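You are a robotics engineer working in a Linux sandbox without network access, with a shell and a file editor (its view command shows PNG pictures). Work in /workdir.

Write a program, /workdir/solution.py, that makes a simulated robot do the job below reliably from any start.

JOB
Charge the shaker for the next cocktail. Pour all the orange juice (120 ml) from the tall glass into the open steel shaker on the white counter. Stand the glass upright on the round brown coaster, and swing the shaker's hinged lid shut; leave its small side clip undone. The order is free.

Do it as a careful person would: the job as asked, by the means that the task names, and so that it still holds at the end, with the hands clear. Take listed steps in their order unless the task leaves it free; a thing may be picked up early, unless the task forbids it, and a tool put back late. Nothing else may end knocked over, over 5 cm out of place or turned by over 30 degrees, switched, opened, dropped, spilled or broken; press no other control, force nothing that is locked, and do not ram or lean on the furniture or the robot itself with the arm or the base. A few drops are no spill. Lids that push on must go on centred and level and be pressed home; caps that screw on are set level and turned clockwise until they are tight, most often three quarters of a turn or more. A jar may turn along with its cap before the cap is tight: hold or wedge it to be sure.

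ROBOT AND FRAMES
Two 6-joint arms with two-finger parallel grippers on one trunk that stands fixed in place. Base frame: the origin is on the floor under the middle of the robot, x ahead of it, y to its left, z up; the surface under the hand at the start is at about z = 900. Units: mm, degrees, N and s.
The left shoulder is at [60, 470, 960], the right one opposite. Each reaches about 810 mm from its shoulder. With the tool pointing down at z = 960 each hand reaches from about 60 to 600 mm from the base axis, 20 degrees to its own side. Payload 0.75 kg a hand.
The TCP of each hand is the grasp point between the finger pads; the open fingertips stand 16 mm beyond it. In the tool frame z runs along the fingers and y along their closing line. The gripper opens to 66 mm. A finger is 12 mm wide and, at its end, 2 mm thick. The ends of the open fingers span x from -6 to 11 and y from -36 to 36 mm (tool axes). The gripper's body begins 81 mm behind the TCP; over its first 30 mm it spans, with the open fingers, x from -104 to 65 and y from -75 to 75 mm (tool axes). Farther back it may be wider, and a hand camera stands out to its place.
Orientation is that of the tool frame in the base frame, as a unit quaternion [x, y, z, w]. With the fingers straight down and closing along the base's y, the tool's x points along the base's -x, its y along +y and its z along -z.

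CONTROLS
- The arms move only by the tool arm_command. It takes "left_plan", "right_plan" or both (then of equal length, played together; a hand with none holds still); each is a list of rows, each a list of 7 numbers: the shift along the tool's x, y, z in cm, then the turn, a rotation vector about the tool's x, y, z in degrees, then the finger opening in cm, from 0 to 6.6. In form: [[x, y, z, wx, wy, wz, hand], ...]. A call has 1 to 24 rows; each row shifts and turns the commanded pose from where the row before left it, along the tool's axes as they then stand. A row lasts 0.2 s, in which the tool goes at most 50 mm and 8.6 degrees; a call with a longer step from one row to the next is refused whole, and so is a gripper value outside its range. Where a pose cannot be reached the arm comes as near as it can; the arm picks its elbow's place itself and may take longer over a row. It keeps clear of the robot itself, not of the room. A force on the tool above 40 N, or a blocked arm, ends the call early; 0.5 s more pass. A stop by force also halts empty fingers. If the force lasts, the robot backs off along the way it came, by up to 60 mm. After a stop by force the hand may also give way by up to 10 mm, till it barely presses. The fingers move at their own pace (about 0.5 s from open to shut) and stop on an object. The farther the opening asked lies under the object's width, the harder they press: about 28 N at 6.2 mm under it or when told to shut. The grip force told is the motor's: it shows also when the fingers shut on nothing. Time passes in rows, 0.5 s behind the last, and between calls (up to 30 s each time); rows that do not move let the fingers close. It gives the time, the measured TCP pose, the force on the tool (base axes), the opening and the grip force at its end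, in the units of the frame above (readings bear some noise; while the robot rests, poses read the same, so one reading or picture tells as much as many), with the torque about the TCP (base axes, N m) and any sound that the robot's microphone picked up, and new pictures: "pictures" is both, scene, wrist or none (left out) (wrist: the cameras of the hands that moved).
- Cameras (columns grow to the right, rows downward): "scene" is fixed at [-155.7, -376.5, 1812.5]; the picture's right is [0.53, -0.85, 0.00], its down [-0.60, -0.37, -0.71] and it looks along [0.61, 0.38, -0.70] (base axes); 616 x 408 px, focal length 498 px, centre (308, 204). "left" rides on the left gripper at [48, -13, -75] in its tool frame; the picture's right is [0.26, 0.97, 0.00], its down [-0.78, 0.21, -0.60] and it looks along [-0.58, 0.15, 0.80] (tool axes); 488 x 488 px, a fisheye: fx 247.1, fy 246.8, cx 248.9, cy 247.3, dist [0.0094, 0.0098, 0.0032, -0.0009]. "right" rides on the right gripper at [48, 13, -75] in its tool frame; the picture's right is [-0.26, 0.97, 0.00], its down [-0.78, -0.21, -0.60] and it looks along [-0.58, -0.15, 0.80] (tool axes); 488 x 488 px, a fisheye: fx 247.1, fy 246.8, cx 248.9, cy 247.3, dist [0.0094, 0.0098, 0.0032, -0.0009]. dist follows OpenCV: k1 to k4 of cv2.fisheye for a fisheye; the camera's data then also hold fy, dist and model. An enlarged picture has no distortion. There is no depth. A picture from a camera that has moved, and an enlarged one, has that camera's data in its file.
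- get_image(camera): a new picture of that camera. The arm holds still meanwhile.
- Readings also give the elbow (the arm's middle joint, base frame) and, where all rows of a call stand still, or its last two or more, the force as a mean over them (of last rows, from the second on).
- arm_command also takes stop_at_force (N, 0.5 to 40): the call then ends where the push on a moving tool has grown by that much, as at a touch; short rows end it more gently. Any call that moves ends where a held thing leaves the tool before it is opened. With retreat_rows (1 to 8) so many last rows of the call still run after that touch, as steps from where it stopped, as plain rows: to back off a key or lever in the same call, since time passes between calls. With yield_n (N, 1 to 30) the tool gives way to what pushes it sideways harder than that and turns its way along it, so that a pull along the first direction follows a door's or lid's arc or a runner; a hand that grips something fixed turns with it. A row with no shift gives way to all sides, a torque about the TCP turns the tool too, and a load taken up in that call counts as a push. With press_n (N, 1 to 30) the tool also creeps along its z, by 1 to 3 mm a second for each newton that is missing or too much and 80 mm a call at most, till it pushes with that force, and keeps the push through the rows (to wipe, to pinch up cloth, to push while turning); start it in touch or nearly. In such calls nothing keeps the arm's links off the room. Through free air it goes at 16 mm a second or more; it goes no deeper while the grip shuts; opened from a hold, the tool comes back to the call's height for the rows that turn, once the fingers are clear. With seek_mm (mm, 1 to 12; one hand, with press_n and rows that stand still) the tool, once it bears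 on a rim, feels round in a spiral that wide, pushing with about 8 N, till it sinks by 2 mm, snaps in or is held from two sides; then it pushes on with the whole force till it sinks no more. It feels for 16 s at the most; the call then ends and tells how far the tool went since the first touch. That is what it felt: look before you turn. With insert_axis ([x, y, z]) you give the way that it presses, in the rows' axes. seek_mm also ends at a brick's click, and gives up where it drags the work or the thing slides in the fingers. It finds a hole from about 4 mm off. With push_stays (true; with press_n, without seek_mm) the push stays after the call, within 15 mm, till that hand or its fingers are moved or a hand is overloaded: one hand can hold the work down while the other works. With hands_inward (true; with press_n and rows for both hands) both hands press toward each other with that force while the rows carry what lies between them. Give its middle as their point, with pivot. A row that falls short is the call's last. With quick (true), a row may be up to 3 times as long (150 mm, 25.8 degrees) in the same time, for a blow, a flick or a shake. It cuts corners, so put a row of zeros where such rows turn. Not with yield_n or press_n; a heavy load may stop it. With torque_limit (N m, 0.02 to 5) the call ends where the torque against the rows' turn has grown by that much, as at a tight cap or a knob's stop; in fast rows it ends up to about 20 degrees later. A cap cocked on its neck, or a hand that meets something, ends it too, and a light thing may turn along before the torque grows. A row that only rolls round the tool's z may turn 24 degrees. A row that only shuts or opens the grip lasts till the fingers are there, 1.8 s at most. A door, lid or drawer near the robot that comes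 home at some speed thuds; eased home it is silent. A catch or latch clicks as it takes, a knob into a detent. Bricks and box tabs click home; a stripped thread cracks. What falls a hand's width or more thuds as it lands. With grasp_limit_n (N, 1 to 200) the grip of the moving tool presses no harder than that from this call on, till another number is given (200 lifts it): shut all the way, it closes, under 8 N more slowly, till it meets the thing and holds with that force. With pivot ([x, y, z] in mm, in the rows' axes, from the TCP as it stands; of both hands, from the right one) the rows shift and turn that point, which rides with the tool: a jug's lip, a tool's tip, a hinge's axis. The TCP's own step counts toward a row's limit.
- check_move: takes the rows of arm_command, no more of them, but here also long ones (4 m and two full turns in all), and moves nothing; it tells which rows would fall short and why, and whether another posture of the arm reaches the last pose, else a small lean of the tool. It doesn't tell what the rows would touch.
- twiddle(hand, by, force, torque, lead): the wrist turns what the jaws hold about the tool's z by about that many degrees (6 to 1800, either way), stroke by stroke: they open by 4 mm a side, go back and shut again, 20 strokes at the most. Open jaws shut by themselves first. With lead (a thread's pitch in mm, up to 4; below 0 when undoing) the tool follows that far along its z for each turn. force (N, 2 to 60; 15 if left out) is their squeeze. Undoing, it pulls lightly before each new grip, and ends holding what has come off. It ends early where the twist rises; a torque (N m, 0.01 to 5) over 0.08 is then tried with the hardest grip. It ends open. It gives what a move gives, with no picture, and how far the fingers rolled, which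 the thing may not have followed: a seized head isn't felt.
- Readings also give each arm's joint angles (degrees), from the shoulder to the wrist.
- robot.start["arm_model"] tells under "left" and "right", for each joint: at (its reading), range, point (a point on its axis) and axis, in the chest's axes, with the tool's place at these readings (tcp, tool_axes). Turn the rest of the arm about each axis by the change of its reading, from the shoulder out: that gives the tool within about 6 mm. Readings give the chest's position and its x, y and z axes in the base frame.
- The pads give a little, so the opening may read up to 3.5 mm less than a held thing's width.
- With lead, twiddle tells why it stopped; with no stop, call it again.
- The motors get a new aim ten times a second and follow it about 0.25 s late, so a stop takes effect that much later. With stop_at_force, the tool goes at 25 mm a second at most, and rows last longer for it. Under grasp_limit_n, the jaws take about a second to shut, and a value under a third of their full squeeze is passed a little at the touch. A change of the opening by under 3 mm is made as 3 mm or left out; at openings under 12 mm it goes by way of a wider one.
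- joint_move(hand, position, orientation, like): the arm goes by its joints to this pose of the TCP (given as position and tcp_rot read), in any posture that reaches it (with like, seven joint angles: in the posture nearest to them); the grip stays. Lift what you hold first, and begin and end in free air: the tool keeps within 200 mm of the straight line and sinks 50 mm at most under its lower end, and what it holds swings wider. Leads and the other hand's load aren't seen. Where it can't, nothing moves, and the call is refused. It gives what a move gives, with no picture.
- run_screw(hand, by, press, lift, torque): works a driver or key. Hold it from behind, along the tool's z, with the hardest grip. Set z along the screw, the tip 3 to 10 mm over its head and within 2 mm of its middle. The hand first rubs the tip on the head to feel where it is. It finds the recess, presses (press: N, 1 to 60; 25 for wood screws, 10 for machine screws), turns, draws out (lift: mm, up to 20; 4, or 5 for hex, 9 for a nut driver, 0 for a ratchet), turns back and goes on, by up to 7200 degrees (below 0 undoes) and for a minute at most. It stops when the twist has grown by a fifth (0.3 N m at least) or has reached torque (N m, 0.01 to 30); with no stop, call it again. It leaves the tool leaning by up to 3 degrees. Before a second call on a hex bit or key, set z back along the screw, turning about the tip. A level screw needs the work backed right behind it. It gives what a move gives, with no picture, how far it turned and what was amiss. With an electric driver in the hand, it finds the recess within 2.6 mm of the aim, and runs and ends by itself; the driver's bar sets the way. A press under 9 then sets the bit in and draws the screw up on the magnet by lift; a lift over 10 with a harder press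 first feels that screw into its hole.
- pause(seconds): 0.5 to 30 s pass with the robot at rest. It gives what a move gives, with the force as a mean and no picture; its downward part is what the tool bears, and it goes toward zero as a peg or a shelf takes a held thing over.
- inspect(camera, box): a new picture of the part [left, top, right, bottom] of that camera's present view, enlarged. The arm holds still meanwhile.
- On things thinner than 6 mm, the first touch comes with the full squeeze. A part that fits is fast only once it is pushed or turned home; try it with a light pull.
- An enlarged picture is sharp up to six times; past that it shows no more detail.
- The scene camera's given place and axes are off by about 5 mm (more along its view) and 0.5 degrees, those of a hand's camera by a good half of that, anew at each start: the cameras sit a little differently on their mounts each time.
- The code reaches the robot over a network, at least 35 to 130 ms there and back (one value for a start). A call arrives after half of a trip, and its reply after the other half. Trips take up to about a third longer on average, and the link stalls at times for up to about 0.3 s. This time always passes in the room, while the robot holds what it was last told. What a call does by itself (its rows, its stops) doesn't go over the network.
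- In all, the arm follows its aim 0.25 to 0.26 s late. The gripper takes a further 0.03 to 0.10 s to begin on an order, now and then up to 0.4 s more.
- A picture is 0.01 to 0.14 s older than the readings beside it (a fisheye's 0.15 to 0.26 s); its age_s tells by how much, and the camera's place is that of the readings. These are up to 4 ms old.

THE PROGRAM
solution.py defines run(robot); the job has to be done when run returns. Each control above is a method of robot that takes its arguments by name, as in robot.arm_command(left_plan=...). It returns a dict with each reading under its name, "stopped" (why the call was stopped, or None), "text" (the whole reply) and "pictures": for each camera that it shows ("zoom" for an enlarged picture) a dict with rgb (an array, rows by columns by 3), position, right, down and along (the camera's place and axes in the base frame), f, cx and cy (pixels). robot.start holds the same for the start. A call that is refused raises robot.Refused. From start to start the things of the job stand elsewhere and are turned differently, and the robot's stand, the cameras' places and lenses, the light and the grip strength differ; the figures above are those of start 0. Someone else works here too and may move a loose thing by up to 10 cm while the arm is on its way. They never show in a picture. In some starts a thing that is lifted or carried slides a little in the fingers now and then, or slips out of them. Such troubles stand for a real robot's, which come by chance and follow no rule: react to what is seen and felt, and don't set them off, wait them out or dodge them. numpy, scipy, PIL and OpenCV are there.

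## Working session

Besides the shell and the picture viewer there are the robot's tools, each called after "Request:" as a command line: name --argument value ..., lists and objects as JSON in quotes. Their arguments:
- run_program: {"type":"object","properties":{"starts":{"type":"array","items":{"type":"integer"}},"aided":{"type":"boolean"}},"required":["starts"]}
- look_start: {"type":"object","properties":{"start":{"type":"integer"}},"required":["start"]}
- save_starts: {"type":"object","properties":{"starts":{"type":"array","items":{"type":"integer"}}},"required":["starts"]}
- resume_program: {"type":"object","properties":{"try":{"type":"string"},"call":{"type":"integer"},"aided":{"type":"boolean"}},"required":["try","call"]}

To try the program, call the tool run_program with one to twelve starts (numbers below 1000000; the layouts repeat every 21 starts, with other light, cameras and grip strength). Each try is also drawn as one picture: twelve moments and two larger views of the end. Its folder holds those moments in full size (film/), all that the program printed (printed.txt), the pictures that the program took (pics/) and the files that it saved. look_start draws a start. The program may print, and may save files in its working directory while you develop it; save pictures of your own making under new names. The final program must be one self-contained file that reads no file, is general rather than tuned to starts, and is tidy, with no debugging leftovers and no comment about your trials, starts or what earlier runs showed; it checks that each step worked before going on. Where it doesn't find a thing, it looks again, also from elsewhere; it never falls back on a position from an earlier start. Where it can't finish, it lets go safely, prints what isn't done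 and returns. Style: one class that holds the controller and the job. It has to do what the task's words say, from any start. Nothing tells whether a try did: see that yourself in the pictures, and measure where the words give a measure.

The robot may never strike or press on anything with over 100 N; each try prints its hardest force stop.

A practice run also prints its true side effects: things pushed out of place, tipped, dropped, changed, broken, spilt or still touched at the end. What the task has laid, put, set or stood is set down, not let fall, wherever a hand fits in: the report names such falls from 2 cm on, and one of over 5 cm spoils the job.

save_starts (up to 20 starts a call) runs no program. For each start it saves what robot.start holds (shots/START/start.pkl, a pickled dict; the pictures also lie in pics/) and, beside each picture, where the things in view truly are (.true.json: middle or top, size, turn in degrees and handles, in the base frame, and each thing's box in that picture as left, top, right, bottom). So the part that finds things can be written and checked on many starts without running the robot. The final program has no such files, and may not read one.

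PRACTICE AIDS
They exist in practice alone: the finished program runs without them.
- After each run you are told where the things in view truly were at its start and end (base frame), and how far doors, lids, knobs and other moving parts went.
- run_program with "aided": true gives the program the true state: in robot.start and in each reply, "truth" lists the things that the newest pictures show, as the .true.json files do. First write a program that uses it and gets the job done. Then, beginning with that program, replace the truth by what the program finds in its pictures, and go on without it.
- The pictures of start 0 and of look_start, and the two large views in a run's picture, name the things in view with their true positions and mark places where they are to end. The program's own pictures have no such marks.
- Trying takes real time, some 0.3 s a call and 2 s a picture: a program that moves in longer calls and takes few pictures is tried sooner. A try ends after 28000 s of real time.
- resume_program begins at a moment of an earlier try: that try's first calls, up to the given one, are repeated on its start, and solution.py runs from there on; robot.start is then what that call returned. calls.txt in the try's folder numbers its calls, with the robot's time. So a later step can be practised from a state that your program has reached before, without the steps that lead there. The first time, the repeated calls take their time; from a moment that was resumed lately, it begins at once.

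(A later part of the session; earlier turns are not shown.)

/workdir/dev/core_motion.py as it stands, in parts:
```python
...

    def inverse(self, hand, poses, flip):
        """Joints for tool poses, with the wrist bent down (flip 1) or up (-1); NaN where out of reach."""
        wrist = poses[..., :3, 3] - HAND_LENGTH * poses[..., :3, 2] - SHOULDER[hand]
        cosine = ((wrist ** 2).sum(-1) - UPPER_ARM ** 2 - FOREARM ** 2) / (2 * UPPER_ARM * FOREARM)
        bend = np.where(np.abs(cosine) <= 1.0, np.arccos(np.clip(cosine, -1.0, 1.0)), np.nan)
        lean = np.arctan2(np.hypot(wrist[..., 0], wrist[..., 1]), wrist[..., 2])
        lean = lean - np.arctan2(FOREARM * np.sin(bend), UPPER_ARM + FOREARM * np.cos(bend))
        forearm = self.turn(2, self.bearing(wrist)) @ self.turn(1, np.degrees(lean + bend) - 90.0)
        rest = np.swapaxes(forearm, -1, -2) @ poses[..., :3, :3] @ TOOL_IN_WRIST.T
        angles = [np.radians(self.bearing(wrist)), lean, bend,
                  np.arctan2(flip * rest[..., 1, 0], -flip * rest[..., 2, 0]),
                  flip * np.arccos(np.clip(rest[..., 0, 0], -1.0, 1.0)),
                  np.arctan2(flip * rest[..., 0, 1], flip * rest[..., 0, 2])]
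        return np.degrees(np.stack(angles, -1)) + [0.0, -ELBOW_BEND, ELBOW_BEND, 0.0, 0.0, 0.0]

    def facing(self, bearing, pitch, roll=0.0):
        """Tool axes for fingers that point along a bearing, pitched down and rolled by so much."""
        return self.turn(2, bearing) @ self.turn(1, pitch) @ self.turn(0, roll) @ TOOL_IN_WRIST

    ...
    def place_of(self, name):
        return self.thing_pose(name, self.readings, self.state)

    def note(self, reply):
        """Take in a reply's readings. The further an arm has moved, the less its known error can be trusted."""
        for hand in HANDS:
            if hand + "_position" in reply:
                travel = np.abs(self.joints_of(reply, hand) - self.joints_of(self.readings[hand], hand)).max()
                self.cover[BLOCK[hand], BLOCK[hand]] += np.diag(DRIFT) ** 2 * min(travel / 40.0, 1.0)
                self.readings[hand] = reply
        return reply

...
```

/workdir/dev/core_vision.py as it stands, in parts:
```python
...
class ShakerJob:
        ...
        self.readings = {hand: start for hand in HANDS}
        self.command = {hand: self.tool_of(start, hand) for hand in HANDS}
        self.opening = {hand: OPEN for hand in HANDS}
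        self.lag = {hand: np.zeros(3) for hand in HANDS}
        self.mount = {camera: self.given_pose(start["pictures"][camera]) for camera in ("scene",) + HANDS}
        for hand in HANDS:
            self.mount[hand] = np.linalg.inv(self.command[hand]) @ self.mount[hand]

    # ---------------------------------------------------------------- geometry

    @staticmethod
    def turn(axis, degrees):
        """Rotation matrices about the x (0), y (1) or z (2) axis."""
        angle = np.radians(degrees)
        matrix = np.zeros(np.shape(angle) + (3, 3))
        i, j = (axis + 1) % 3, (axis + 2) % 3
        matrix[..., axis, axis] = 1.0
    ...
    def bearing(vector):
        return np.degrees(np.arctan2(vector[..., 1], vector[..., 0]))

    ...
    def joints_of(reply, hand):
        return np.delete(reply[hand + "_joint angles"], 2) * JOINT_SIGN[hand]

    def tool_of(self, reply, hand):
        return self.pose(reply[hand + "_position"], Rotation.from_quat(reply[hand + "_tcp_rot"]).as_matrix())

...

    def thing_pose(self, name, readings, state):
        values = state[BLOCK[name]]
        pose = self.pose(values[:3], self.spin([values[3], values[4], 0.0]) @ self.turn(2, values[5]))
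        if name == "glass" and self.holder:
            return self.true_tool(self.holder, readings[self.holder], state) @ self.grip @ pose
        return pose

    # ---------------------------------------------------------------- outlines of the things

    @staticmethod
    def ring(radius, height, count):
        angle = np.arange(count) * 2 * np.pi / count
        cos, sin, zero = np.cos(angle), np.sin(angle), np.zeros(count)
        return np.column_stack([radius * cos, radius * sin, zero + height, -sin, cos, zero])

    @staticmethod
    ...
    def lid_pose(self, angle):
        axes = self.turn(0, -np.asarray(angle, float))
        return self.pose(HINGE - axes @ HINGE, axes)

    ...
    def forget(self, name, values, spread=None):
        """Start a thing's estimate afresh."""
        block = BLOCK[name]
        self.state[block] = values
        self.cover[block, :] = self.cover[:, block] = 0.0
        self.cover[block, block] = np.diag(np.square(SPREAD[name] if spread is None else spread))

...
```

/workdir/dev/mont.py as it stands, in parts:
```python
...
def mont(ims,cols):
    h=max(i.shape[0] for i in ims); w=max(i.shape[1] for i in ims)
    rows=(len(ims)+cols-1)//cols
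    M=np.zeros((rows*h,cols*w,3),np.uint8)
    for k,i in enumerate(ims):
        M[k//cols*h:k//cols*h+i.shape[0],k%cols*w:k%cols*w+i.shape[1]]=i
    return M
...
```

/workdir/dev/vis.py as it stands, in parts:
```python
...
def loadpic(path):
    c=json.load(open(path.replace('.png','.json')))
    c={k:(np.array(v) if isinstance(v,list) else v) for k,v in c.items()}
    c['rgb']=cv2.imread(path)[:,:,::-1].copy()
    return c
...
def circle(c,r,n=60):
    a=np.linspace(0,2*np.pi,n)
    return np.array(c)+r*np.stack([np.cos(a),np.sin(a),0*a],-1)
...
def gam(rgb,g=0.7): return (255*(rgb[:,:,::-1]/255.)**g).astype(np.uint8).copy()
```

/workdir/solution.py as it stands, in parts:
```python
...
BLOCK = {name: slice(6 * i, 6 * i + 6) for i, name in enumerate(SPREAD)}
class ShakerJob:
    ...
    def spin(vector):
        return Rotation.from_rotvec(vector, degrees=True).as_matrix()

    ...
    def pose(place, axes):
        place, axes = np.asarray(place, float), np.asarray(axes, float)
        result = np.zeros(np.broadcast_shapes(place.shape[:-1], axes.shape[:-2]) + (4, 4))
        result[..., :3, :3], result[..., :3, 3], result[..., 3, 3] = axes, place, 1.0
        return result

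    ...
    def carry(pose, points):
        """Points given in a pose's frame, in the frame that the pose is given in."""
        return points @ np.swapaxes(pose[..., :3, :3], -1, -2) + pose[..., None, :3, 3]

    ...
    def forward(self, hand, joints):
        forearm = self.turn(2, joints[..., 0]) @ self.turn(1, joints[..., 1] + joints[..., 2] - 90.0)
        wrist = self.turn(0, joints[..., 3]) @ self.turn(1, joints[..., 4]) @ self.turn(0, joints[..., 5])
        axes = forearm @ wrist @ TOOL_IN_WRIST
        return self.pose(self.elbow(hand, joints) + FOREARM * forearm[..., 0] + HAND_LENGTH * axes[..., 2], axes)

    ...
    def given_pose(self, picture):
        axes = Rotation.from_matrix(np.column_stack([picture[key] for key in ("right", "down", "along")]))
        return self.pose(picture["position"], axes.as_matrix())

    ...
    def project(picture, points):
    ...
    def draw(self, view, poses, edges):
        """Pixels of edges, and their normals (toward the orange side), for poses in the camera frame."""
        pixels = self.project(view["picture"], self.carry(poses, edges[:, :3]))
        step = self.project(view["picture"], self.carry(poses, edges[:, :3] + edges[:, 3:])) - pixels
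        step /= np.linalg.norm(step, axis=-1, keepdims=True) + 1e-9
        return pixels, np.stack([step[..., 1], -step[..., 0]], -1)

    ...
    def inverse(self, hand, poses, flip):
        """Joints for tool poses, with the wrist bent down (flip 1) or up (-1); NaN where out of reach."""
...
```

View /workdir/runs/009_start0/film.png

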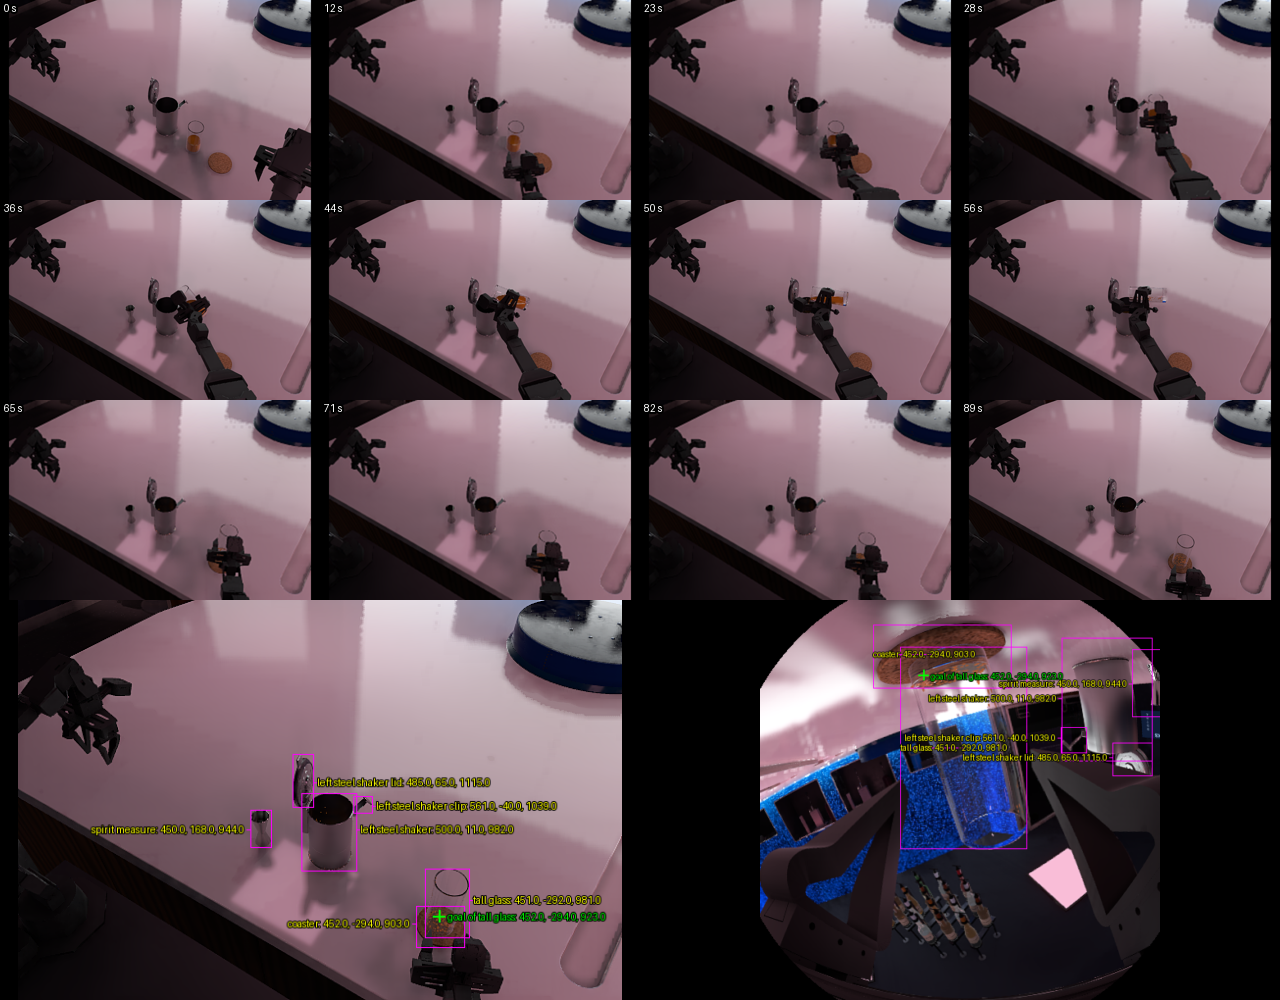

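```bash
cd /workdir; python -c "
import sys; sys.path.insert(0,'dev')
from vis import *; from mont import mont
ims=[gam(loadpic(f'runs/009_start0/pics/{n}.png')['rgb'],0.5) for n in ('008_zoom','045_zoom','056_zoom','066_zoom')]
print([i.shape for i in ims])
cv2.imwrite('view/a.png',mont(ims,2))
ims=[gam(loadpic(f'runs/009_start0/pics/{n}_right.png')['rgb'],0.7) for n in ('024','032','036','042','047','055')]
cv2.imwrite('view/b.png',mont(ims,3))
"
```

```text
[(408, 616, 3), (408, 616, 3), (408, 616, 3), (408, 616, 3)]
```

View /workdir/view/a.png

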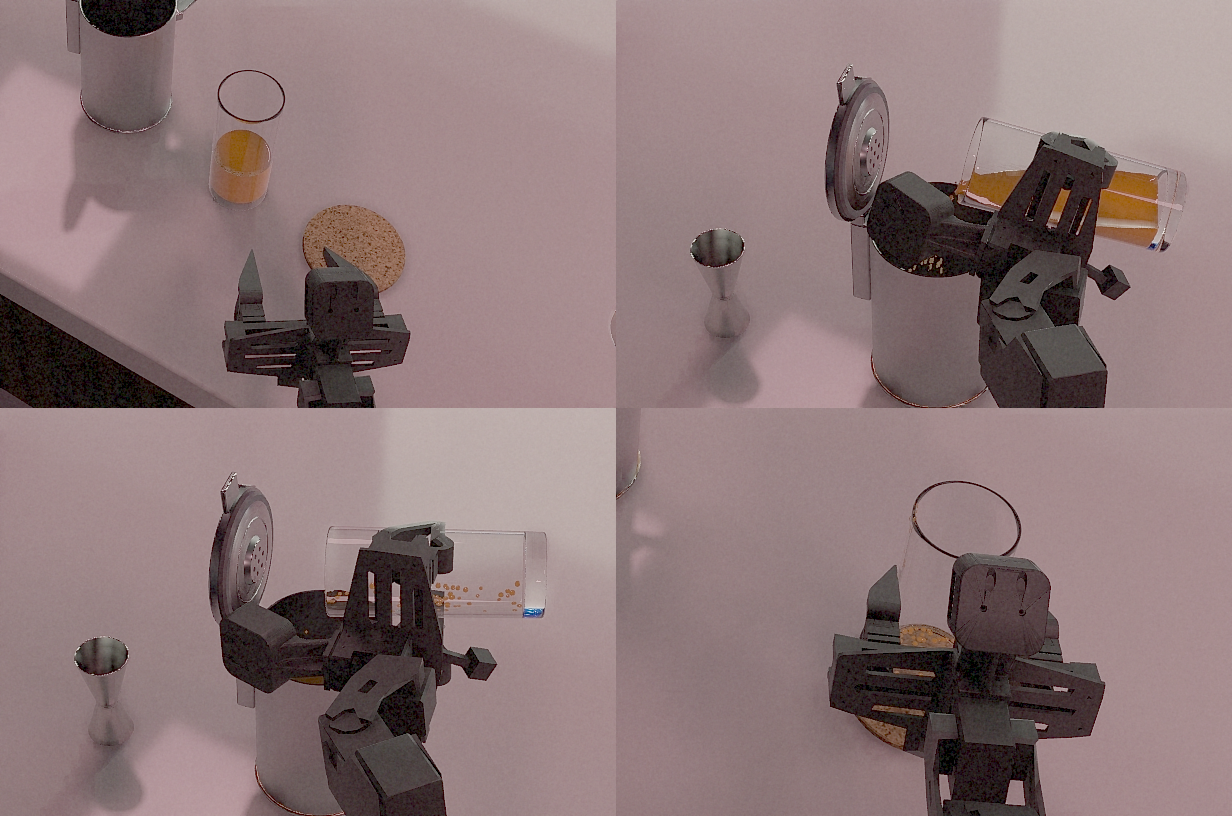

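View /workdir/view/b.png

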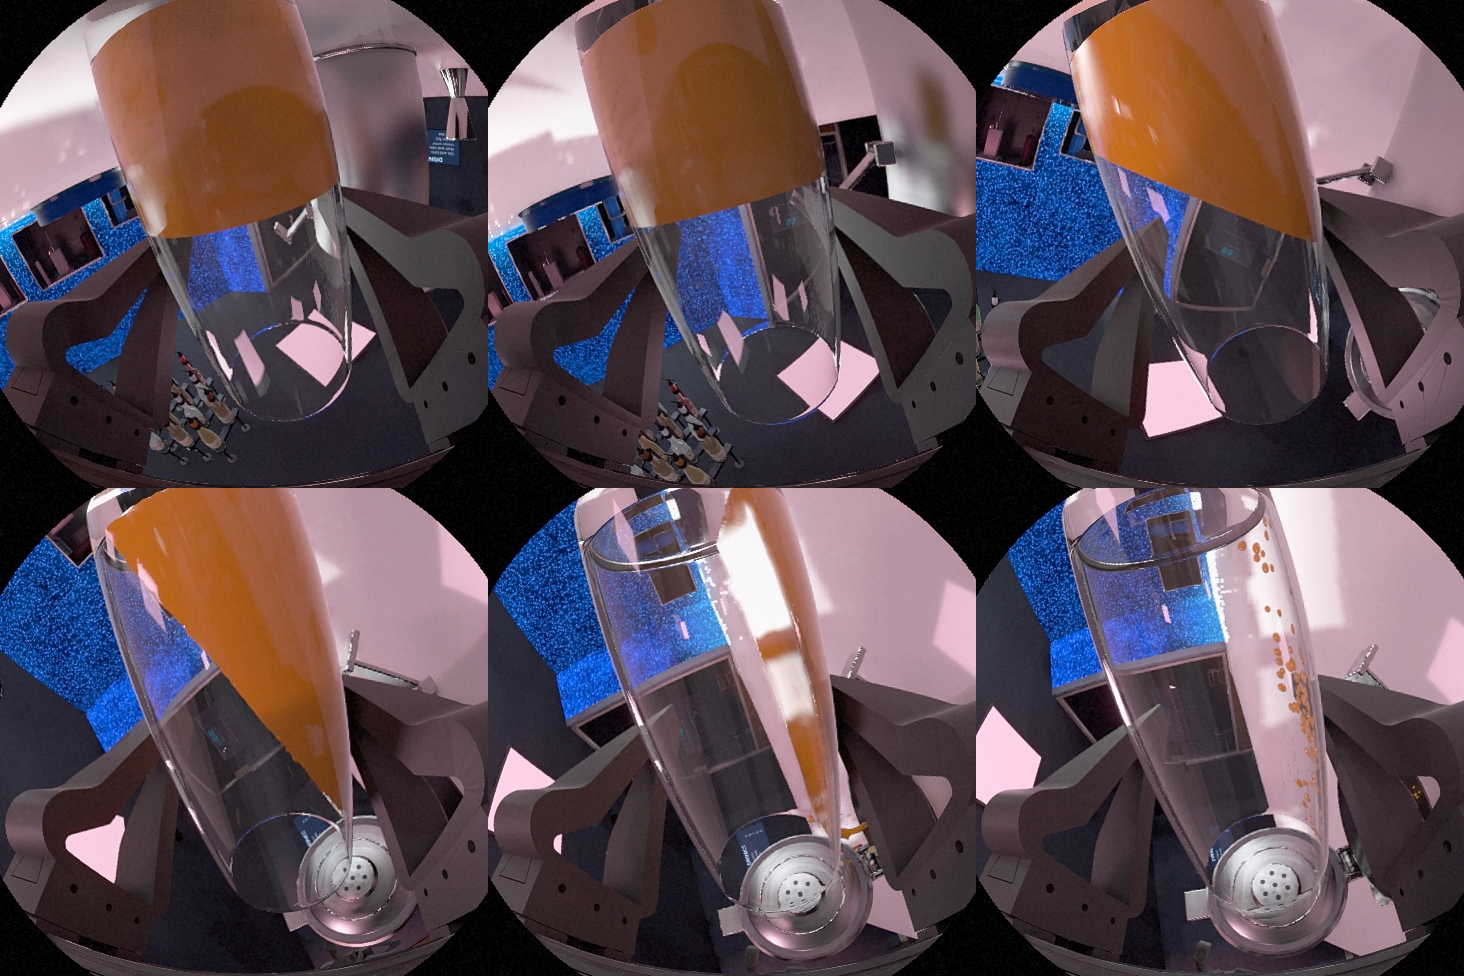

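```bash
cd /workdir; cat runs/009_start0/calls.txt | sed -n '30,60p' | cut -c1-150; cat > dev/stub.py <<'E'
import pickle,sys,numpy as np,importlib.util
class Stub:
    class Refused(Exception): pass
    def __init__(s,n): s.start=pickle.load(open(f'/workdir/shots/{n}/start.pkl','rb'))
def load(path='/workdir/solution.py'):
    sp=importlib.util.spec_from_file_location('sol',path); m=importlib.util.module_from_spec(sp); sp.loader.exec_module(m); return m
E
cat > dev/t_hand.py <<'E'
import sys; sys.path.insert(0,'dev')
from stub import *; from vis import *; from mont import mont
S=load(); J=S.ShakerJob(Stub(0))
pic,rd,state=pickle.load(open('runs/009_start0/grip.pkl','rb')); J.state=state
def box(lo,hi):
    P=[]
    for a in range(3):
        b,c=(a+1)%3,(a+2)%3
        for u in (lo[b],hi[b]):
            for v in (lo[c],hi[c]):
                for t in np.arange(lo[a],hi[a],2.): p=[0,0,0];p[a]=t;p[b]=u;p[c]=v;P.append(p)
    return np.array(P)
B=[(box((-104,-21,-120),(-60,21,-81)),(0,255,0)),(box((-30,-75,-111),(30,75,-81)),(0,255,255)),(box((40,3,-95),(65,23,-75)),(255,0,255)),(box((-25,-25,-200),(25,25,-111)),(255,255,0))]
ims=[]
for z,w,wd in (('008','007',66),('045','044',58),('056','055',58),('066','064',58)):
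    c=loadpic(f'runs/009_start0/pics/{z}_zoom.png'); k=loadpic(f'runs/009_start0/pics/{w}_right.png')
    T=J.given_pose(k)@np.linalg.inv(J.mount['right'])
    q=J.inverse('right',T,-1); T=J.forward('right',q+state[6:12]); print(q.round())
    e=state[S.BLOCK['scene camera']]; C=J.mount['scene']@J.pose(e[:3],J.spin(e[3:])); T=J.mount['scene']@np.linalg.inv(C)@T
    im=cv2.resize(gam(c['rgb'],.5),None,fx=1.25,fy=1.25); c2=dict(c,f=c['f']*1.25,cx=c['cx']*1.25,cy=c['cy']*1.25)
    for P,col in B: draw(im,c2,J.carry(T,P),col)
    F=np.array(S.FINGER)+[0,wd/2-33,0]
    for s in (1,-1): 
        for u in project(c2,J.carry(T,F*[1,s,1])): cv2.circle(im,tuple(int(v) for v in u),2,(0,0,255),-1)
    ims.append(im)
cv2.imwrite('view/a.png',mont(ims,2))
E
python dev/t_hand.py
```

```text
30 36.1 s arm_command
31 37.8 s arm_command
32 38.8 s arm_command
33 39.9 s arm_command
34 42.2 s arm_command
35 43.2 s arm_command
36 44.2 s arm_command
37 46.1 s arm_command
38 47.1 s arm_command
39 47.2 s inspect
40 49.1 s arm_command
41 50.1 s arm_command
42 51.8 s arm_command
43 52.8 s arm_command
44 54.0 s arm_command
45 55.0 s arm_command
46 56.0 s arm_command
47 57.3 s arm_command
48 58.3 s arm_command
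49 59.3 s arm_command
50 59.5 s inspect
51 63.9 s arm_command
52 65.5 s joint_move
53 66.9 s arm_command
54 67.9 s arm_command
55 68.9 s arm_command
56 69.9 s arm_command
57 70.7 s arm_command
58 70.9 s inspect
59 72.5 s arm_command
60 73.5 s arm_command
[ 37.  -9. 157.  -0. -50.   0.]
[  50.   19.   84.   92.  -33. -165.]
[  53.   20.   82.   84.  -40. -175.]
[ 25.  -7. 141.  -2. -31.   1.]
```

View /workdir/view/a.png

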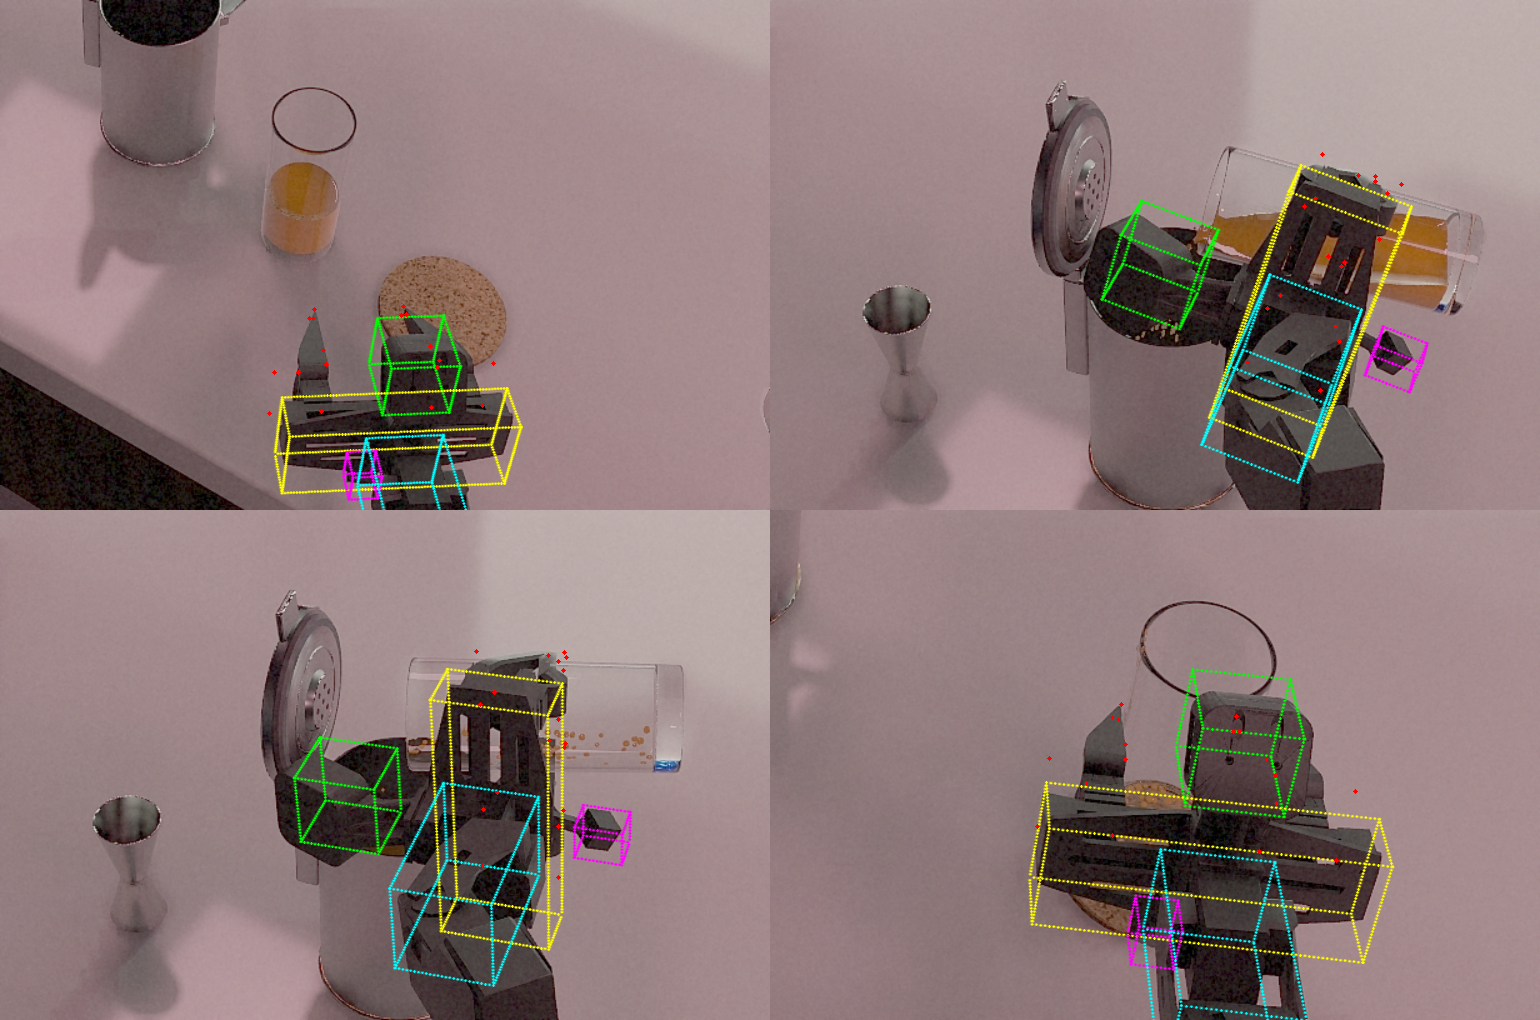

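```bash
cd /workdir
cat > dev/p0_head.py <<'E'
"""Pour the juice into the shaker, stand the glass on the coaster and shut the shaker's lid."""
import cv2
import numpy as np
from scipy.spatial.transform import Rotation

HANDS = ("left", "right")
UP = np.array([0.0, 0.0, 1.0])

# The arm (mm, degrees). Joints are counted like the right arm's: waist, shoulder, elbow, forearm roll, wrist, roll.
UPPER_ARM, FOREARM, HAND_LENGTH, ELBOW_BEND = 305.8, 300.0, 199.8, 11.2
SHOULDER = {"left": np.array([60.0, 470.0, 960.0]), "right": np.array([60.0, -470.0, 960.0])}
JOINT_SIGN = {"left": np.array([-1, 1, 1, -1, 1, -1]), "right": np.ones(6)}
JOINT_LOW = np.array([-60.0, -90.0, 24.0, -160.0, -98.0, -165.0])
JOINT_HIGH = np.array([120.0, 66.0, 165.0, 160.0, 118.0, 165.0])
TOOL_IN_WRIST = np.array([[0.0, 0.0, 1.0], [0.0, 1.0, 0.0], [-1.0, 0.0, 0.0]])
OPEN, GRIP, SHUT = 6.6, 5.0, 0.0

# The hand in tool axes: corners of an open finger, and balls (x, y, z, radius) that fill a shut finger and the palm.
FINGER = [[9.0, 33.0, 16.0], [-1.0, 33.0, 16.0], [-18.2, 37.5, -35.0], [8.2, 36.0, 16.0], [17.5, 50.4, -25.0],
          [-22.0, 39.0, -50.0], [22.0, 39.0, -55.0], [22.0, 75.0, -55.0], [-22.0, 75.0, -55.0]]
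FINGER_BALLS = np.array([[4, 1, 12, 5], [3, 4, 0, 8], [1, 8, -15, 12], [0, 11, -35, 18], [0, 12, -62, 22]], float)
PALM_BALLS = np.array([[0, 58, -97, 26], [0, -58, -97, 26], [0, 28, -98, 30], [0, -28, -98, 30], [-88, 0, -122, 33],
                       [-50, 0, -132, 25], [50, 0, -84, 22], [0, 0, -125, 38], [0, 0, -162, 36]], float)
FINGERTIP = np.array([4.0, 0.0, 16.0])

# The things. Each has its origin at the middle of its foot; the shaker's hinge lies along its own +y.
COUNTER = 900.0
GLASS_RADIUS, GLASS_HEIGHT, JUICE_RADIUS, JUICE_FLOOR = 31.0, 150.0, 28.5, 13.0
COASTER_RADIUS, COASTER_HEIGHT = 50.0, 6.0
SHAKER_RADIUS, SHAKER_HEIGHT = 50.0, 154.0
HINGE = np.array([0.0, 56.6, 158.0])
LID_RADIUS, LID_TOP, LID_OPEN = 52.0, 161.5, 95.0
CLIP_BEARING = -52.0
CENTRE = {"glass": 75.0, "coaster": 3.0, "shaker": 120.0, "measure": 44.0, "fingers": 0.0}
# Upright drums (x, y, radius, bottom, top) that enclose them.
DRUMS = {
    "glass": [(0, 0, 32, 0, 150)],
    "coaster": [(0, 0, 50, 0, 6)],
    "measure": [(0, 0, 24, 0, 90)],
    "shaker": [(0, 0, 51, 0, 154), (0, 55, 15, 70, 163), (40, -51, 13, 118, 143), (54, -69, 14, 130, 152)],
    "lid": [(0, 0, 52, 154, 162), (0, 0, 32, 147, 155), (0, -57, 14, 156, 164)],
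}

# Taking the glass: where the fingers hold it, and how far they may be pitched down.
GRIP_POINT = np.array([4.0, 0.0, 82.0])
GRIP_PITCHES = (7.0, 14.0, 22.0, 30.0)
# Pouring: the glass's tilt, and how far its lip then is short of the shaker's axis and above the shaker's rim.
POUR = np.array([[0, 65, 180], [15, 52, 165], [30, 38, 140], [45, 25, 100], [58, 18, 68], [70, 16, 48], [80, 15, 38],
                 [90, 15, 33], [104, 13, 32], [118, 11, 32]], float)

# What is estimated, in blocks of six, and how far each number may be off before anything has been seen.
SPREAD = {
    "left": [1.0, 0.8, 0.8, 2.0, 1.8, 2.0],
    "right": [1.0, 0.8, 0.8, 2.0, 1.8, 2.0],
    "left camera": [1.6, 1.6, 3.5, 0.3, 0.3, 0.3],
    "right camera": [1.6, 1.6, 3.5, 0.3, 0.3, 0.3],
    "scene camera": [4.0, 4.0, 8.0, 0.4, 0.4, 0.4],
    "glass": [25.0, 25.0, 1.0, 0.3, 0.3, 0.1],
    "coaster": [25.0, 25.0, 1.0, 0.3, 0.3, 0.1],
    "shaker": [25.0, 25.0, 1.0, 0.3, 0.3, 10.0],
    "measure": [25.0, 25.0, 1.0, 0.3, 0.3, 0.1],
}
DRIFT = [0.2, 0.25, 0.25, 0.4, 0.4, 0.4]
BLOCK = {name: slice(6 * i, 6 * i + 6) for i, name in enumerate(SPREAD)}


class ShakerJob:
    def __init__(self, robot):
        self.robot = robot
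        self.random = np.random.default_rng(0)
        self.state = np.zeros(6 * len(SPREAD))
        self.cover = np.diag(np.concatenate(list(SPREAD.values())) ** 2)
        self.known = set()
        self.holder, self.grip = None, None
        self.juice = True
        self.lid = LID_OPEN
        start = robot.start
        self.readings = {hand: start for hand in HANDS}
        self.home = {hand: self.joints_of(start, hand) for hand in HANDS}
        self.command = {hand: self.tool_of(start, hand) for hand in HANDS}
        self.opening = {hand: OPEN for hand in HANDS}
        self.lag = {hand: np.zeros(6) for hand in HANDS}
        self.mount = {camera: self.given_pose(start["pictures"][camera]) for camera in ("scene",) + HANDS}
        for hand in HANDS:
            self.mount[hand] = np.linalg.inv(self.command[hand]) @ self.mount[hand]

E
python - <<'E'
s=open('/workdir/dev/core_vision.py').read()
a=s.index("    # ---------------------------------------------------------------- geometry")
b=s.index("    # ---------------------------------------------------------------- outlines")
m=open('/workdir/dev/core_motion.py').read()
i=m.index("    def inverse"); j=m.index("    def note")
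open('/workdir/dev/p1_geometry.py','w').write(s[a:b]+m[i:j])
open('/workdir/dev/p2_vision.py','w').write(s[b:]+"\n")
E
cat > dev/p3_plan.py <<'E'
    # ---------------------------------------------------------------- planning

    def grip_now(self):
        """The held glass's pose in the tool frame, with its x axis pointing the way of the fingers."""
        grip = np.linalg.inv(self.tool(self.holder)) @ self.place_of("glass")
        return grip @ self.pose(np.zeros(3), self.turn(2, self.bearing(grip[2])))

    def grip_for(self, pitch):
        return np.linalg.inv(self.pose(GRIP_POINT, self.facing(0.0, pitch)))

    def hand_balls(self, opening, grip=None):
        """Balls in the tool frame that fill the hand, and the glass if a grip is given."""
        finger = FINGER_BALLS + [0.0, 5.0 * opening, 0.0, 0.0]
        balls = [finger, finger * [1, -1, 1, 1], PALM_BALLS]
        if grip is not None:
            heights = np.linspace(GLASS_RADIUS, GLASS_HEIGHT - GLASS_RADIUS, 5)
            rims = np.vstack([self.ring(GLASS_RADIUS - 3.0, z, 12)[:, :3] for z in (3.0, GLASS_HEIGHT - 3.0)])
            for centres, radius in ((heights[:, None] * UP, GLASS_RADIUS), (rims, 3.0)):
                balls.append(np.column_stack([self.carry(grip, centres), np.full(len(centres), radius)]))
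        return np.vstack(balls)

    def arm_balls(self, hand, joints, balls):
        """Centres and radii of the hand's balls and of the forearm's, at these joint angles."""
        tool, elbow = self.forward(hand, joints), self.elbow(hand, joints)
        wrist = tool[..., :3, 3] - HAND_LENGTH * tool[..., :3, 2]
        forearm = wrist[..., None, :] + np.linspace(0.0, 1.0, 7)[:, None] * (elbow - wrist)[..., None, :]
        return np.concatenate([self.carry(tool, balls[:, :3]), forearm], -2), np.append(balls[:, 3], [38.0] * 7)

    def obstacles(self, *left_out):
        """What stands on the counter, as (frame, drums)."""
        names = self.known - {"glass" if self.holder else None}
        found = {name: self.place_of(name) for name in names}
        if "shaker" in found:
            found["lid"] = found["shaker"] @ self.lid_pose(self.lid)
        return [(pose, DRUMS[name]) for name, pose in found.items() if name not in left_out]

    def clearance(self, hand, joints, balls, obstacles):
        """The narrowest gap between the arm and the obstacles, the counter or the other hand."""
        centres, radii = self.arm_balls(hand, joints, balls)
        other = self.tool(HANDS[hand == "left"])
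        gaps = np.minimum(centres[..., 2] - COUNTER + 10.0,
                          np.linalg.norm(centres - other[:3, 3] + 90.0 * other[:3, 2], axis=-1) - 125.0)
        for frame, drums in obstacles:
            x, y, z = np.moveaxis(self.carry(np.linalg.inv(frame), centres), -1, 0)
            for cx, cy, radius, bottom, top in drums:
                out, over = np.hypot(x - cx, y - cy) - radius, np.maximum(z - top, bottom - z)
                outside = np.hypot(np.maximum(out, 0.0), np.maximum(over, 0.0))
                gaps = np.minimum(gaps, outside + np.minimum(np.maximum(out, over), 0.0))
        return (gaps - radii).min(-1)

    def choose(self, hand, paths, costs, gaps, wanted_gap=25.0):
        """The best of some tool paths: within the joints' range, with a bent wrist and clear of the things.

        `gaps` tells the clearance along paths of joint angles. The cost is infinite if no path will do.
        """
        best = {"cost": np.inf, "hand": hand}
        for flip in (-1, 1):
            joints = self.inverse(hand, paths, flip)
            mirrored = joints * [JOINT_SIGN[hand][0], 1, 1, 1, 1, 1]
            usable = ((mirrored > JOINT_LOW) & (mirrored < JOINT_HIGH)).all((1, 2))
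            usable &= (np.abs(joints[..., 4]).min(1) > 11.0) & (np.abs(np.diff(joints, axis=1)).max((1, 2)) < 50.0)
            index, joints = np.flatnonzero(usable), joints[usable]
            if not len(index):
                continue
            gap = gaps(joints)
            strain = (0.25 * np.maximum(55.0 - joints[..., 2], 0.0) + 0.4 * np.maximum(joints[..., 2] - 152.0, 0.0)
                      + 0.4 * np.maximum(24.0 - np.abs(joints[..., 4]), 0.0)
                      + 0.1 * np.maximum(np.abs(joints[..., 3:]) - [100.0, 75.0, 150.0], 0.0).sum(-1)).max(1)
            total = costs[index] + strain + 30.0 * np.maximum(1.0 - gap / wanted_gap, 0.0) ** 2
            total[gap < 3.0] = np.inf
            pick = total.argmin()
            if total[pick] < best["cost"]:
                best.update(cost=total[pick], index=index[pick], path=paths[index[pick]], joints=joints[pick],
                            gap=gap[pick])
        return best

    @staticmethod
    def options(*choices):
        return [column.ravel() for column in np.meshgrid(*choices)]

    def stand_path(self, foot, grip, bearing, steps):
        """Tool poses round a glass that stands at `foot`, each (back, up) from the one that holds it there."""
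        axes = self.turn(2, bearing)[..., None, :, :]
        back, up = np.array(steps, float).T[..., None]
        return self.pose(foot - back * axes[..., 0] + up * UP, axes) @ np.linalg.inv(grip)

    def plan_stand(self, hand, foot, grip, standoff):
        """From where the hand best takes the glass from a place, or stands it there."""
        aside = np.arange(-66.0, 67.0, 6.0)
        bearings = self.bearing(foot - SHOULDER[hand]) + aside
        paths = self.stand_path(foot, grip, bearings, [(standoff, 30), (standoff, 0), (45, 0), (0, 0), (0, 35), (0, 70)])
        balls, obstacles = self.hand_balls(OPEN), self.obstacles("glass")
        plan = self.choose(hand, paths, 0.08 * np.abs(aside),
                           lambda joints: self.clearance(hand, joints, balls, obstacles).min(1))
        return dict(plan, bearing=bearings[plan.get("index", 0)], grip=grip)

    def pour_path(self, grip, bearing, side, tilts):
        """Tool poses for tilts of the glass. The fingers point along `bearing`, the glass tips to that `side` of it."""
        short, above = (np.interp(tilts, POUR[:, 0], column)[:, None] for column in POUR.T[1:])
        way, spout = self.turn(2, bearing + side)[..., None, :, :], self.turn(2, -side)[..., None, :, :]
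        lip = self.place_of("shaker")[:3, 3] + (SHAKER_HEIGHT + above) * UP - short * way[..., 0]
        tipped = way @ self.turn(1, tilts)
        return self.pose(lip - tipped @ [GLASS_RADIUS, 0.0, GLASS_HEIGHT], tipped @ spout) @ np.linalg.inv(grip)

    def plan_pour(self, hand, grip):
        aside, side = self.options(np.arange(-64.0, 65.0, 8.0), np.outer([-1, 1], [50.0, 64.0, 78.0, 90.0, 104.0]).ravel())
        bearings = self.bearing(self.place_of("shaker")[:3, 3] - SHOULDER[hand]) + aside
        balls, obstacles = self.hand_balls(GRIP + 0.8, grip), self.obstacles("glass")
        plan = self.choose(hand, self.pour_path(grip, bearings, side, POUR[:, 0]),
                           0.04 * np.abs(aside) + 0.08 * np.abs(np.abs(side) - 85.0),
                           lambda joints: self.clearance(hand, joints, balls, obstacles).min(1), 28.0)
        return dict(plan, bearing=bearings[plan.get("index", 0)], side=side[plan.get("index", 0)])

    def lid_path(self, axes, angles):
        """Tool poses that keep the fingertips on the back of the lid at these angles."""
        spots = self.carry(self.place_of("shaker") @ self.lid_pose(angles), np.array([[0.0, -32.0, LID_TOP]]))[:, 0]
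        return self.pose(spots - (axes @ FINGERTIP)[..., None, :], axes[..., None, :, :])

    def plan_lid(self, hand):
        aside, pitch, roll = self.options(np.arange(-60.0, 61.0, 10.0), [15.0, 25.0, 35.0, 45.0, 55.0], [0.0])
        shaker = self.place_of("shaker")
        axes = self.facing(self.bearing(shaker[:3, 3] - SHOULDER[hand]) + aside, pitch, roll)
        angles = np.linspace(self.lid + 28.0, 0.0, 8)
        balls = self.hand_balls(SHUT)

        def gaps(joints):
            found = [self.clearance(hand, joints[:, 0], balls, self.obstacles())]
            for step, angle in enumerate(np.minimum(angles, self.lid)):
                lid = [(shaker @ self.lid_pose(angle), DRUMS["lid"])]
                found.append(self.clearance(hand, joints[:, step], PALM_BALLS, self.obstacles("lid") + lid))
            return np.min(found, 0)

        against = np.maximum(axes[:, :, 2] @ shaker[:3, 1], 0.0)
        plan = self.choose(hand, self.lid_path(axes, angles),
                           0.03 * np.abs(aside) + 0.15 * np.abs(pitch - 40.0) + 12.0 * against, gaps)
        return dict(plan, axes=axes[plan.get("index", 0)], angles=angles)

E
cat dev/p0_head.py dev/p1_geometry.py dev/p2_vision.py dev/p3_plan.py > dev/tmp.py
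cat > dev/t_plan.py <<'E'
import sys,json,time; sys.path.insert(0,'dev')
from stub import *
S=load('dev/tmp.py')
NM={'glass':'tall glass','coaster':'coaster','shaker':'shaker','measure':'spirit measure'}
def truth(n):
    T={}
    for c in ('scene','left','right'):
        for t in json.load(open(f'shots/{n}/pics/000_{c}.true.json'))['things']:
            for k,v in NM.items():
                if t['name'].endswith(v):
                    p=np.array(t['centre']); p[2]=900
                    if k=='shaker': a=np.radians(t['yaw']); p[:2]-=5*np.array([-np.sin(a),np.cos(a)])
                    T[k]=[*p,0,0,t['yaw']]
    return T
def setup(n):
    J=S.ShakerJob(Stub(n))
    for k,v in truth(n).items(): J.forget(k,v); J.known.add(k)
    return J
if __name__=='__main__':
  for n in range(21):
    J=setup(n); t0=time.time(); o=[]
    g=J.place_of('glass')[:3,3]; c=J.place_of('coaster')[:3,3]+S.UP*6
    for h in S.HANDS:
        L=[]
        for b in S.GRIP_PITCHES:
            G=J.grip_for(b); a=J.plan_stand(h,g,G,105); p=J.plan_pour(h,G); d=J.plan_stand(h,c,G,65)
            L.append((a['cost']+p['cost']+min(d['cost'],60),b,a,p,d))
        t,b,a,p,d=min(L,key=lambda x:x[0])
        f=lambda p,pt:'%3.0f/g%2.0f/a%3.0f'%(p['cost'],min(p['gap'],99),p['bearing']-J.bearing(pt-S.SHOULDER[h])) if np.isfinite(p['cost']) else '    ---     '
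        l=J.plan_lid(h)
        o.append('%s b%2d %s %s s%4d %s lid %3.0f'%(h[0],b,f(a,g),f(p,J.place_of('shaker')[:3,3]),p['side'],f(d,c),l['cost']))
    print('%2d'%n,' | '.join(o),'%.1fs'%(time.time()-t0))
E
python dev/t_plan.py
```

```text
 0 l b 7   6/g29/a 24  29/g 6/a 24 s 104     ---      lid   3 | r b 7   0/g31/a  0   5/g19/a-24 s  78   1/g33/a-18 lid inf 0.1s
 1 l b 7   0/g26/a  0   3/g31/a -8 s -50     ---      lid inf | r b 7   1/g31/a-12     ---      s -50   1/g33/a -6 lid  14 0.1s
 2 l b 7     ---          ---      s -50     ---      lid   1 | r b 7   4/g31/a 30   5/g27/a 24 s  64   0/g33/a  0 lid   3 0.2s
 3 l b 7   1/g31/a-12   6/g23/a-32 s -64     ---      lid   3 | r b 7   1/g31/a-18     ---      s -50   0/g33/a  0 lid  16 0.1s
 4 l b 7   1/g31/a-18   3/g22/a 32 s -78     ---      lid inf | r b 7   0/g31/a  0     ---      s -50   1/g33/a-12 lid inf 0.1s
 5 l b 7   9/g24/a 48   3/g22/a-32 s -78     ---      lid   7 | r b 7   1/g31/a  6     ---      s -50   0/g33/a  0 lid   6 0.2s
 6 l b 7   4/g24/a 24   4/g22/a-16 s -64     ---      lid inf | r b 7   3/g31/a-30  16/g10/a-48 s -78   0/g33/a  0 lid   1 0.2s
 7 l b 7     ---        6/g26/a-32 s -64     ---      lid   3 | r b 7   2/g31/a-24     ---      s -50   2/g33/a-24 lid   6 0.2s
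 8 l b 7   1/g31/a 18   3/g24/a-24 s  78     ---      lid   6 | r b 7   3/g31/a-30  14/g14/a -8 s -78   1/g33/a -6 lid inf 0.2s
 9 l b 7     ---       17/g 9/a-48 s -78     ---      lid   1 | r b 7   3/g31/a-30   7/g21/a 32 s  78   1/g33/a-12 lid   1 0.2s
10 l b 7     ---        3/g22/a-24 s  78   1/g33/a 18 lid  17 | r b 7   1/g25/a 12   8/g24/a -8 s -78   0/g33/a  0 lid inf 0.1s
11 l b 7     ---        3/g23/a 32 s -78     ---      lid inf | r b 7   1/g31/a -6  14/g15/a-40 s -64   0/g33/a  0 lid   1 0.2s
12 l b 7   1/g31/a 18   3/g24/a 32 s -78     ---      lid inf | r b 7   1/g31/a-12  19/g10/a-24 s -64   0/g33/a  0 lid   6 0.2s
13 l b 7     ---          ---      s -50     ---      lid   9 | r b 7   1/g31/a-18  13/g15/a  8 s  90   2/g33/a-30 lid   4 0.1s
14 l b 7   1/g31/a 18   4/g21/a-24 s  78     ---      lid  10 | r b 7   2/g31/a-30   3/g28/a-16 s -64   0/g33/a  0 lid inf 0.2s
15 l b 7     ---        3/g30/a-16 s -50     ---      lid inf | r b 7   1/g31/a-18     ---      s -50   0/g33/a  0 lid   1 0.2s
16 l b 7     ---        6/g19/a 48 s  78     ---      lid   1 | r b14   5/g22/a 54   3/g21/a 24 s -78   1/g45/a-18 lid inf 0.2s
17 l b 7   3/g30/a 42   3/g22/a 32 s -78     ---      lid inf | r b 7   2/g31/a-30   8/g31/a-48 s -64   2/g33/a-24 lid   2 0.2s
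18 l b 7     ---        4/g32/a-32 s -50     ---      lid   9 | r b 7   1/g31/a-18     ---      s -50   1/g33/a-12 lid   8 0.2s
19 l b14   4/g29/a-48   3/g21/a 24 s -78  12/g13/a 36 lid inf | r b 7   1/g26/a-18     ---      s -50   0/g33/a  0 lid   3 0.2s
20 l b 7  14/g14/a 30   4/g22/a 48 s  78     ---      lid   1 | r b 7   2/g31/a-24   3/g23/a 32 s -78   0/g33/a  0 lid inf 0.2s
```

```bash
cd /workdir; cat > dev/t_plan2.py <<'E'
from t_plan import *
for n in range(21):
    J=setup(n); h='right'; s=J.place_of('shaker'); d=s[:3,3]-S.SHOULDER[h]; dl=s[:3,3]-S.SHOULDER['left']
    o='%2d R%4.0f L%4.0f hinge %4.0f gl R%4.0f L%4.0f co R%4.0f'%(n,np.hypot(*d[:2]),np.hypot(*dl[:2]),(J.bearing(s[:3,1])-J.bearing(d)+180)%360-180,*[np.hypot(*(J.place_of(k)[:3,3]-S.SHOULDER[hh])[:2]) for k,hh in (('glass','right'),('glass','left'),('coaster','right'))])
    for b in (0,7,14):
        G=J.grip_for(b)
        aside, side = J.options(np.arange(-64.0, 65.0, 4.0), np.outer([-1, 1], [30,40,50.0, 64.0, 78.0, 90.0, 104.0,120]).ravel())
        P=J.pour_path(G,J.bearing(d)+aside,side,S.POUR[:,0]); q=np.concatenate([J.inverse(h,P,f) for f in (-1,1)])
        r=(q[...,2]>24).all(1); q=q[r]; gap=J.clearance(h,q,J.hand_balls(5.8,G),J.obstacles('glass')).min(1) if len(q) else np.zeros(0)
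        lim=((q>S.JOINT_LOW)&(q<S.JOINT_HIGH)).all((1,2))&(np.abs(np.diff(q,axis=1)).max((1,2))<50); w=(np.abs(q[...,4])>11).all(1)
        m=lambda k: gap[k].max() if k.any() else -99
        o+=' | n%4d %3.0f lim%3.0f w%3.0f'%(len(q),m(gap>-99),m(lim),m(lim&w))
    print(o)
E
cd dev; sed -i "s#'dev/tmp.py'#'/workdir/dev/tmp.py'#; s#f'shots/#f'/workdir/shots/#" t_plan.py; python t_plan2.py
```

```text
 0 R 643 L 647 hinge   55 gl R 504 L 749 co R 430 | n 456  32 lim 30 w 30 | n 440  27 lim 27 w 27 | n 416  21 lim 21 w 20
 1 R 741 L 558 hinge -128 gl R 631 L 504 co R 600 | n 124   5 lim  5 w  5 | n  88  -2 lim -2 w -2 | n  32 -10 lim-10 w-10
 2 R 571 L 536 hinge   77 gl R 371 L 824 co R 516 | n 712  32 lim 32 w 32 | n 692  27 lim 27 w 27 | n 664  21 lim 21 w 21
 3 R 697 L 619 hinge -174 gl R 464 L 655 co R 576 | n 308   6 lim  6 w  6 | n 284  -1 lim -1 w -1 | n 224 -13 lim-14 w-17
 4 R 875 L 587 hinge  -55 gl R 574 L 682 co R 646 | n   0 -99 lim-99 w-99 | n   0 -99 lim-99 w-99 | n   0 -99 lim-99 w-99
 5 R 678 L 469 hinge -156 gl R 616 L 692 co R 595 | n 352   7 lim  5 w  5 | n 336  -2 lim -2 w -7 | n 300  -9 lim-13 w-13
 6 R 542 L 657 hinge -120 gl R 403 L 738 co R 454 | n 816  18 lim 18 w 18 | n 792  14 lim 14 w 14 | n 764  10 lim 10 w 10
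 7 R 625 L 592 hinge -180 gl R 436 L 795 co R 412 | n 524   8 lim  8 w  8 | n 504  -2 lim -2 w -2 | n 472  -9 lim -9 w -9
 8 R 732 L 477 hinge  -51 gl R 410 L 672 co R 599 | n 164  24 lim 24 w 24 | n 120  14 lim 14 w 14 | n  72   5 lim  5 w  5
 9 R 625 L 467 hinge  110 gl R 406 L 797 co R 623 | n 524  26 lim 26 w 26 | n 504  24 lim 24 w 24 | n 472  13 lim 13 w 13
10 R 734 L 599 hinge  -36 gl R 660 L 757 co R 483 | n 160  26 lim 26 w 25 | n 116  24 lim 24 w 24 | n  64  18 lim 18 w 18
11 R 598 L 508 hinge -103 gl R 618 L 763 co R 475 | n 608  20 lim 20 w 20 | n 588  19 lim 19 w 19 | n 560  10 lim 10 w  9
12 R 690 L 587 hinge  -92 gl R 482 L 677 co R 492 | n 332  17 lim 17 w 17 | n 296  10 lim 10 w 10 | n 256   9 lim  9 w  5
13 R 703 L 660 hinge  105 gl R 613 L 818 co R 394 | n 288  26 lim 26 w 26 | n 252  15 lim 15 w 15 | n 196   4 lim -6 w -6
14 R 683 L 561 hinge  -44 gl R 418 L 669 co R 548 | n 340  32 lim 32 w 32 | n 328  31 lim 31 w 31 | n 284  30 lim 30 w 30
15 R 570 L 598 hinge -152 gl R 471 L 750 co R 583 | n 716   8 lim  8 w  8 | n 692   2 lim  2 w  2 | n 672  -8 lim -8 w -8
16 R 640 L 531 hinge   21 gl R 577 L 661 co R 420 | n 472  26 lim 26 w 26 | n 444  24 lim 24 w 24 | n 420  22 lim 22 w 22
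17 R 580 L 577 hinge  -87 gl R 416 L 655 co R 396 | n 684  32 lim 32 w 32 | n 660  31 lim 31 w 31 | n 632  29 lim 29 w 13
18 R 692 L 588 hinge -153 gl R 464 L 826 co R 612 | n 324   7 lim  6 w  3 | n 296  -1 lim -3 w -6 | n 248 -10 lim-10 w-13
19 R 672 L 452 hinge -114 gl R 698 L 656 co R 567 | n 376  10 lim 10 w 10 | n 348   8 lim  8 w  1 | n 320  -1 lim -1 w -1
20 R 590 L 532 hinge   11 gl R 445 L 741 co R 557 | n 644  31 lim 31 w 31 | n 628  28 lim 28 w 28 | n 596  27 lim 27 w 27
```

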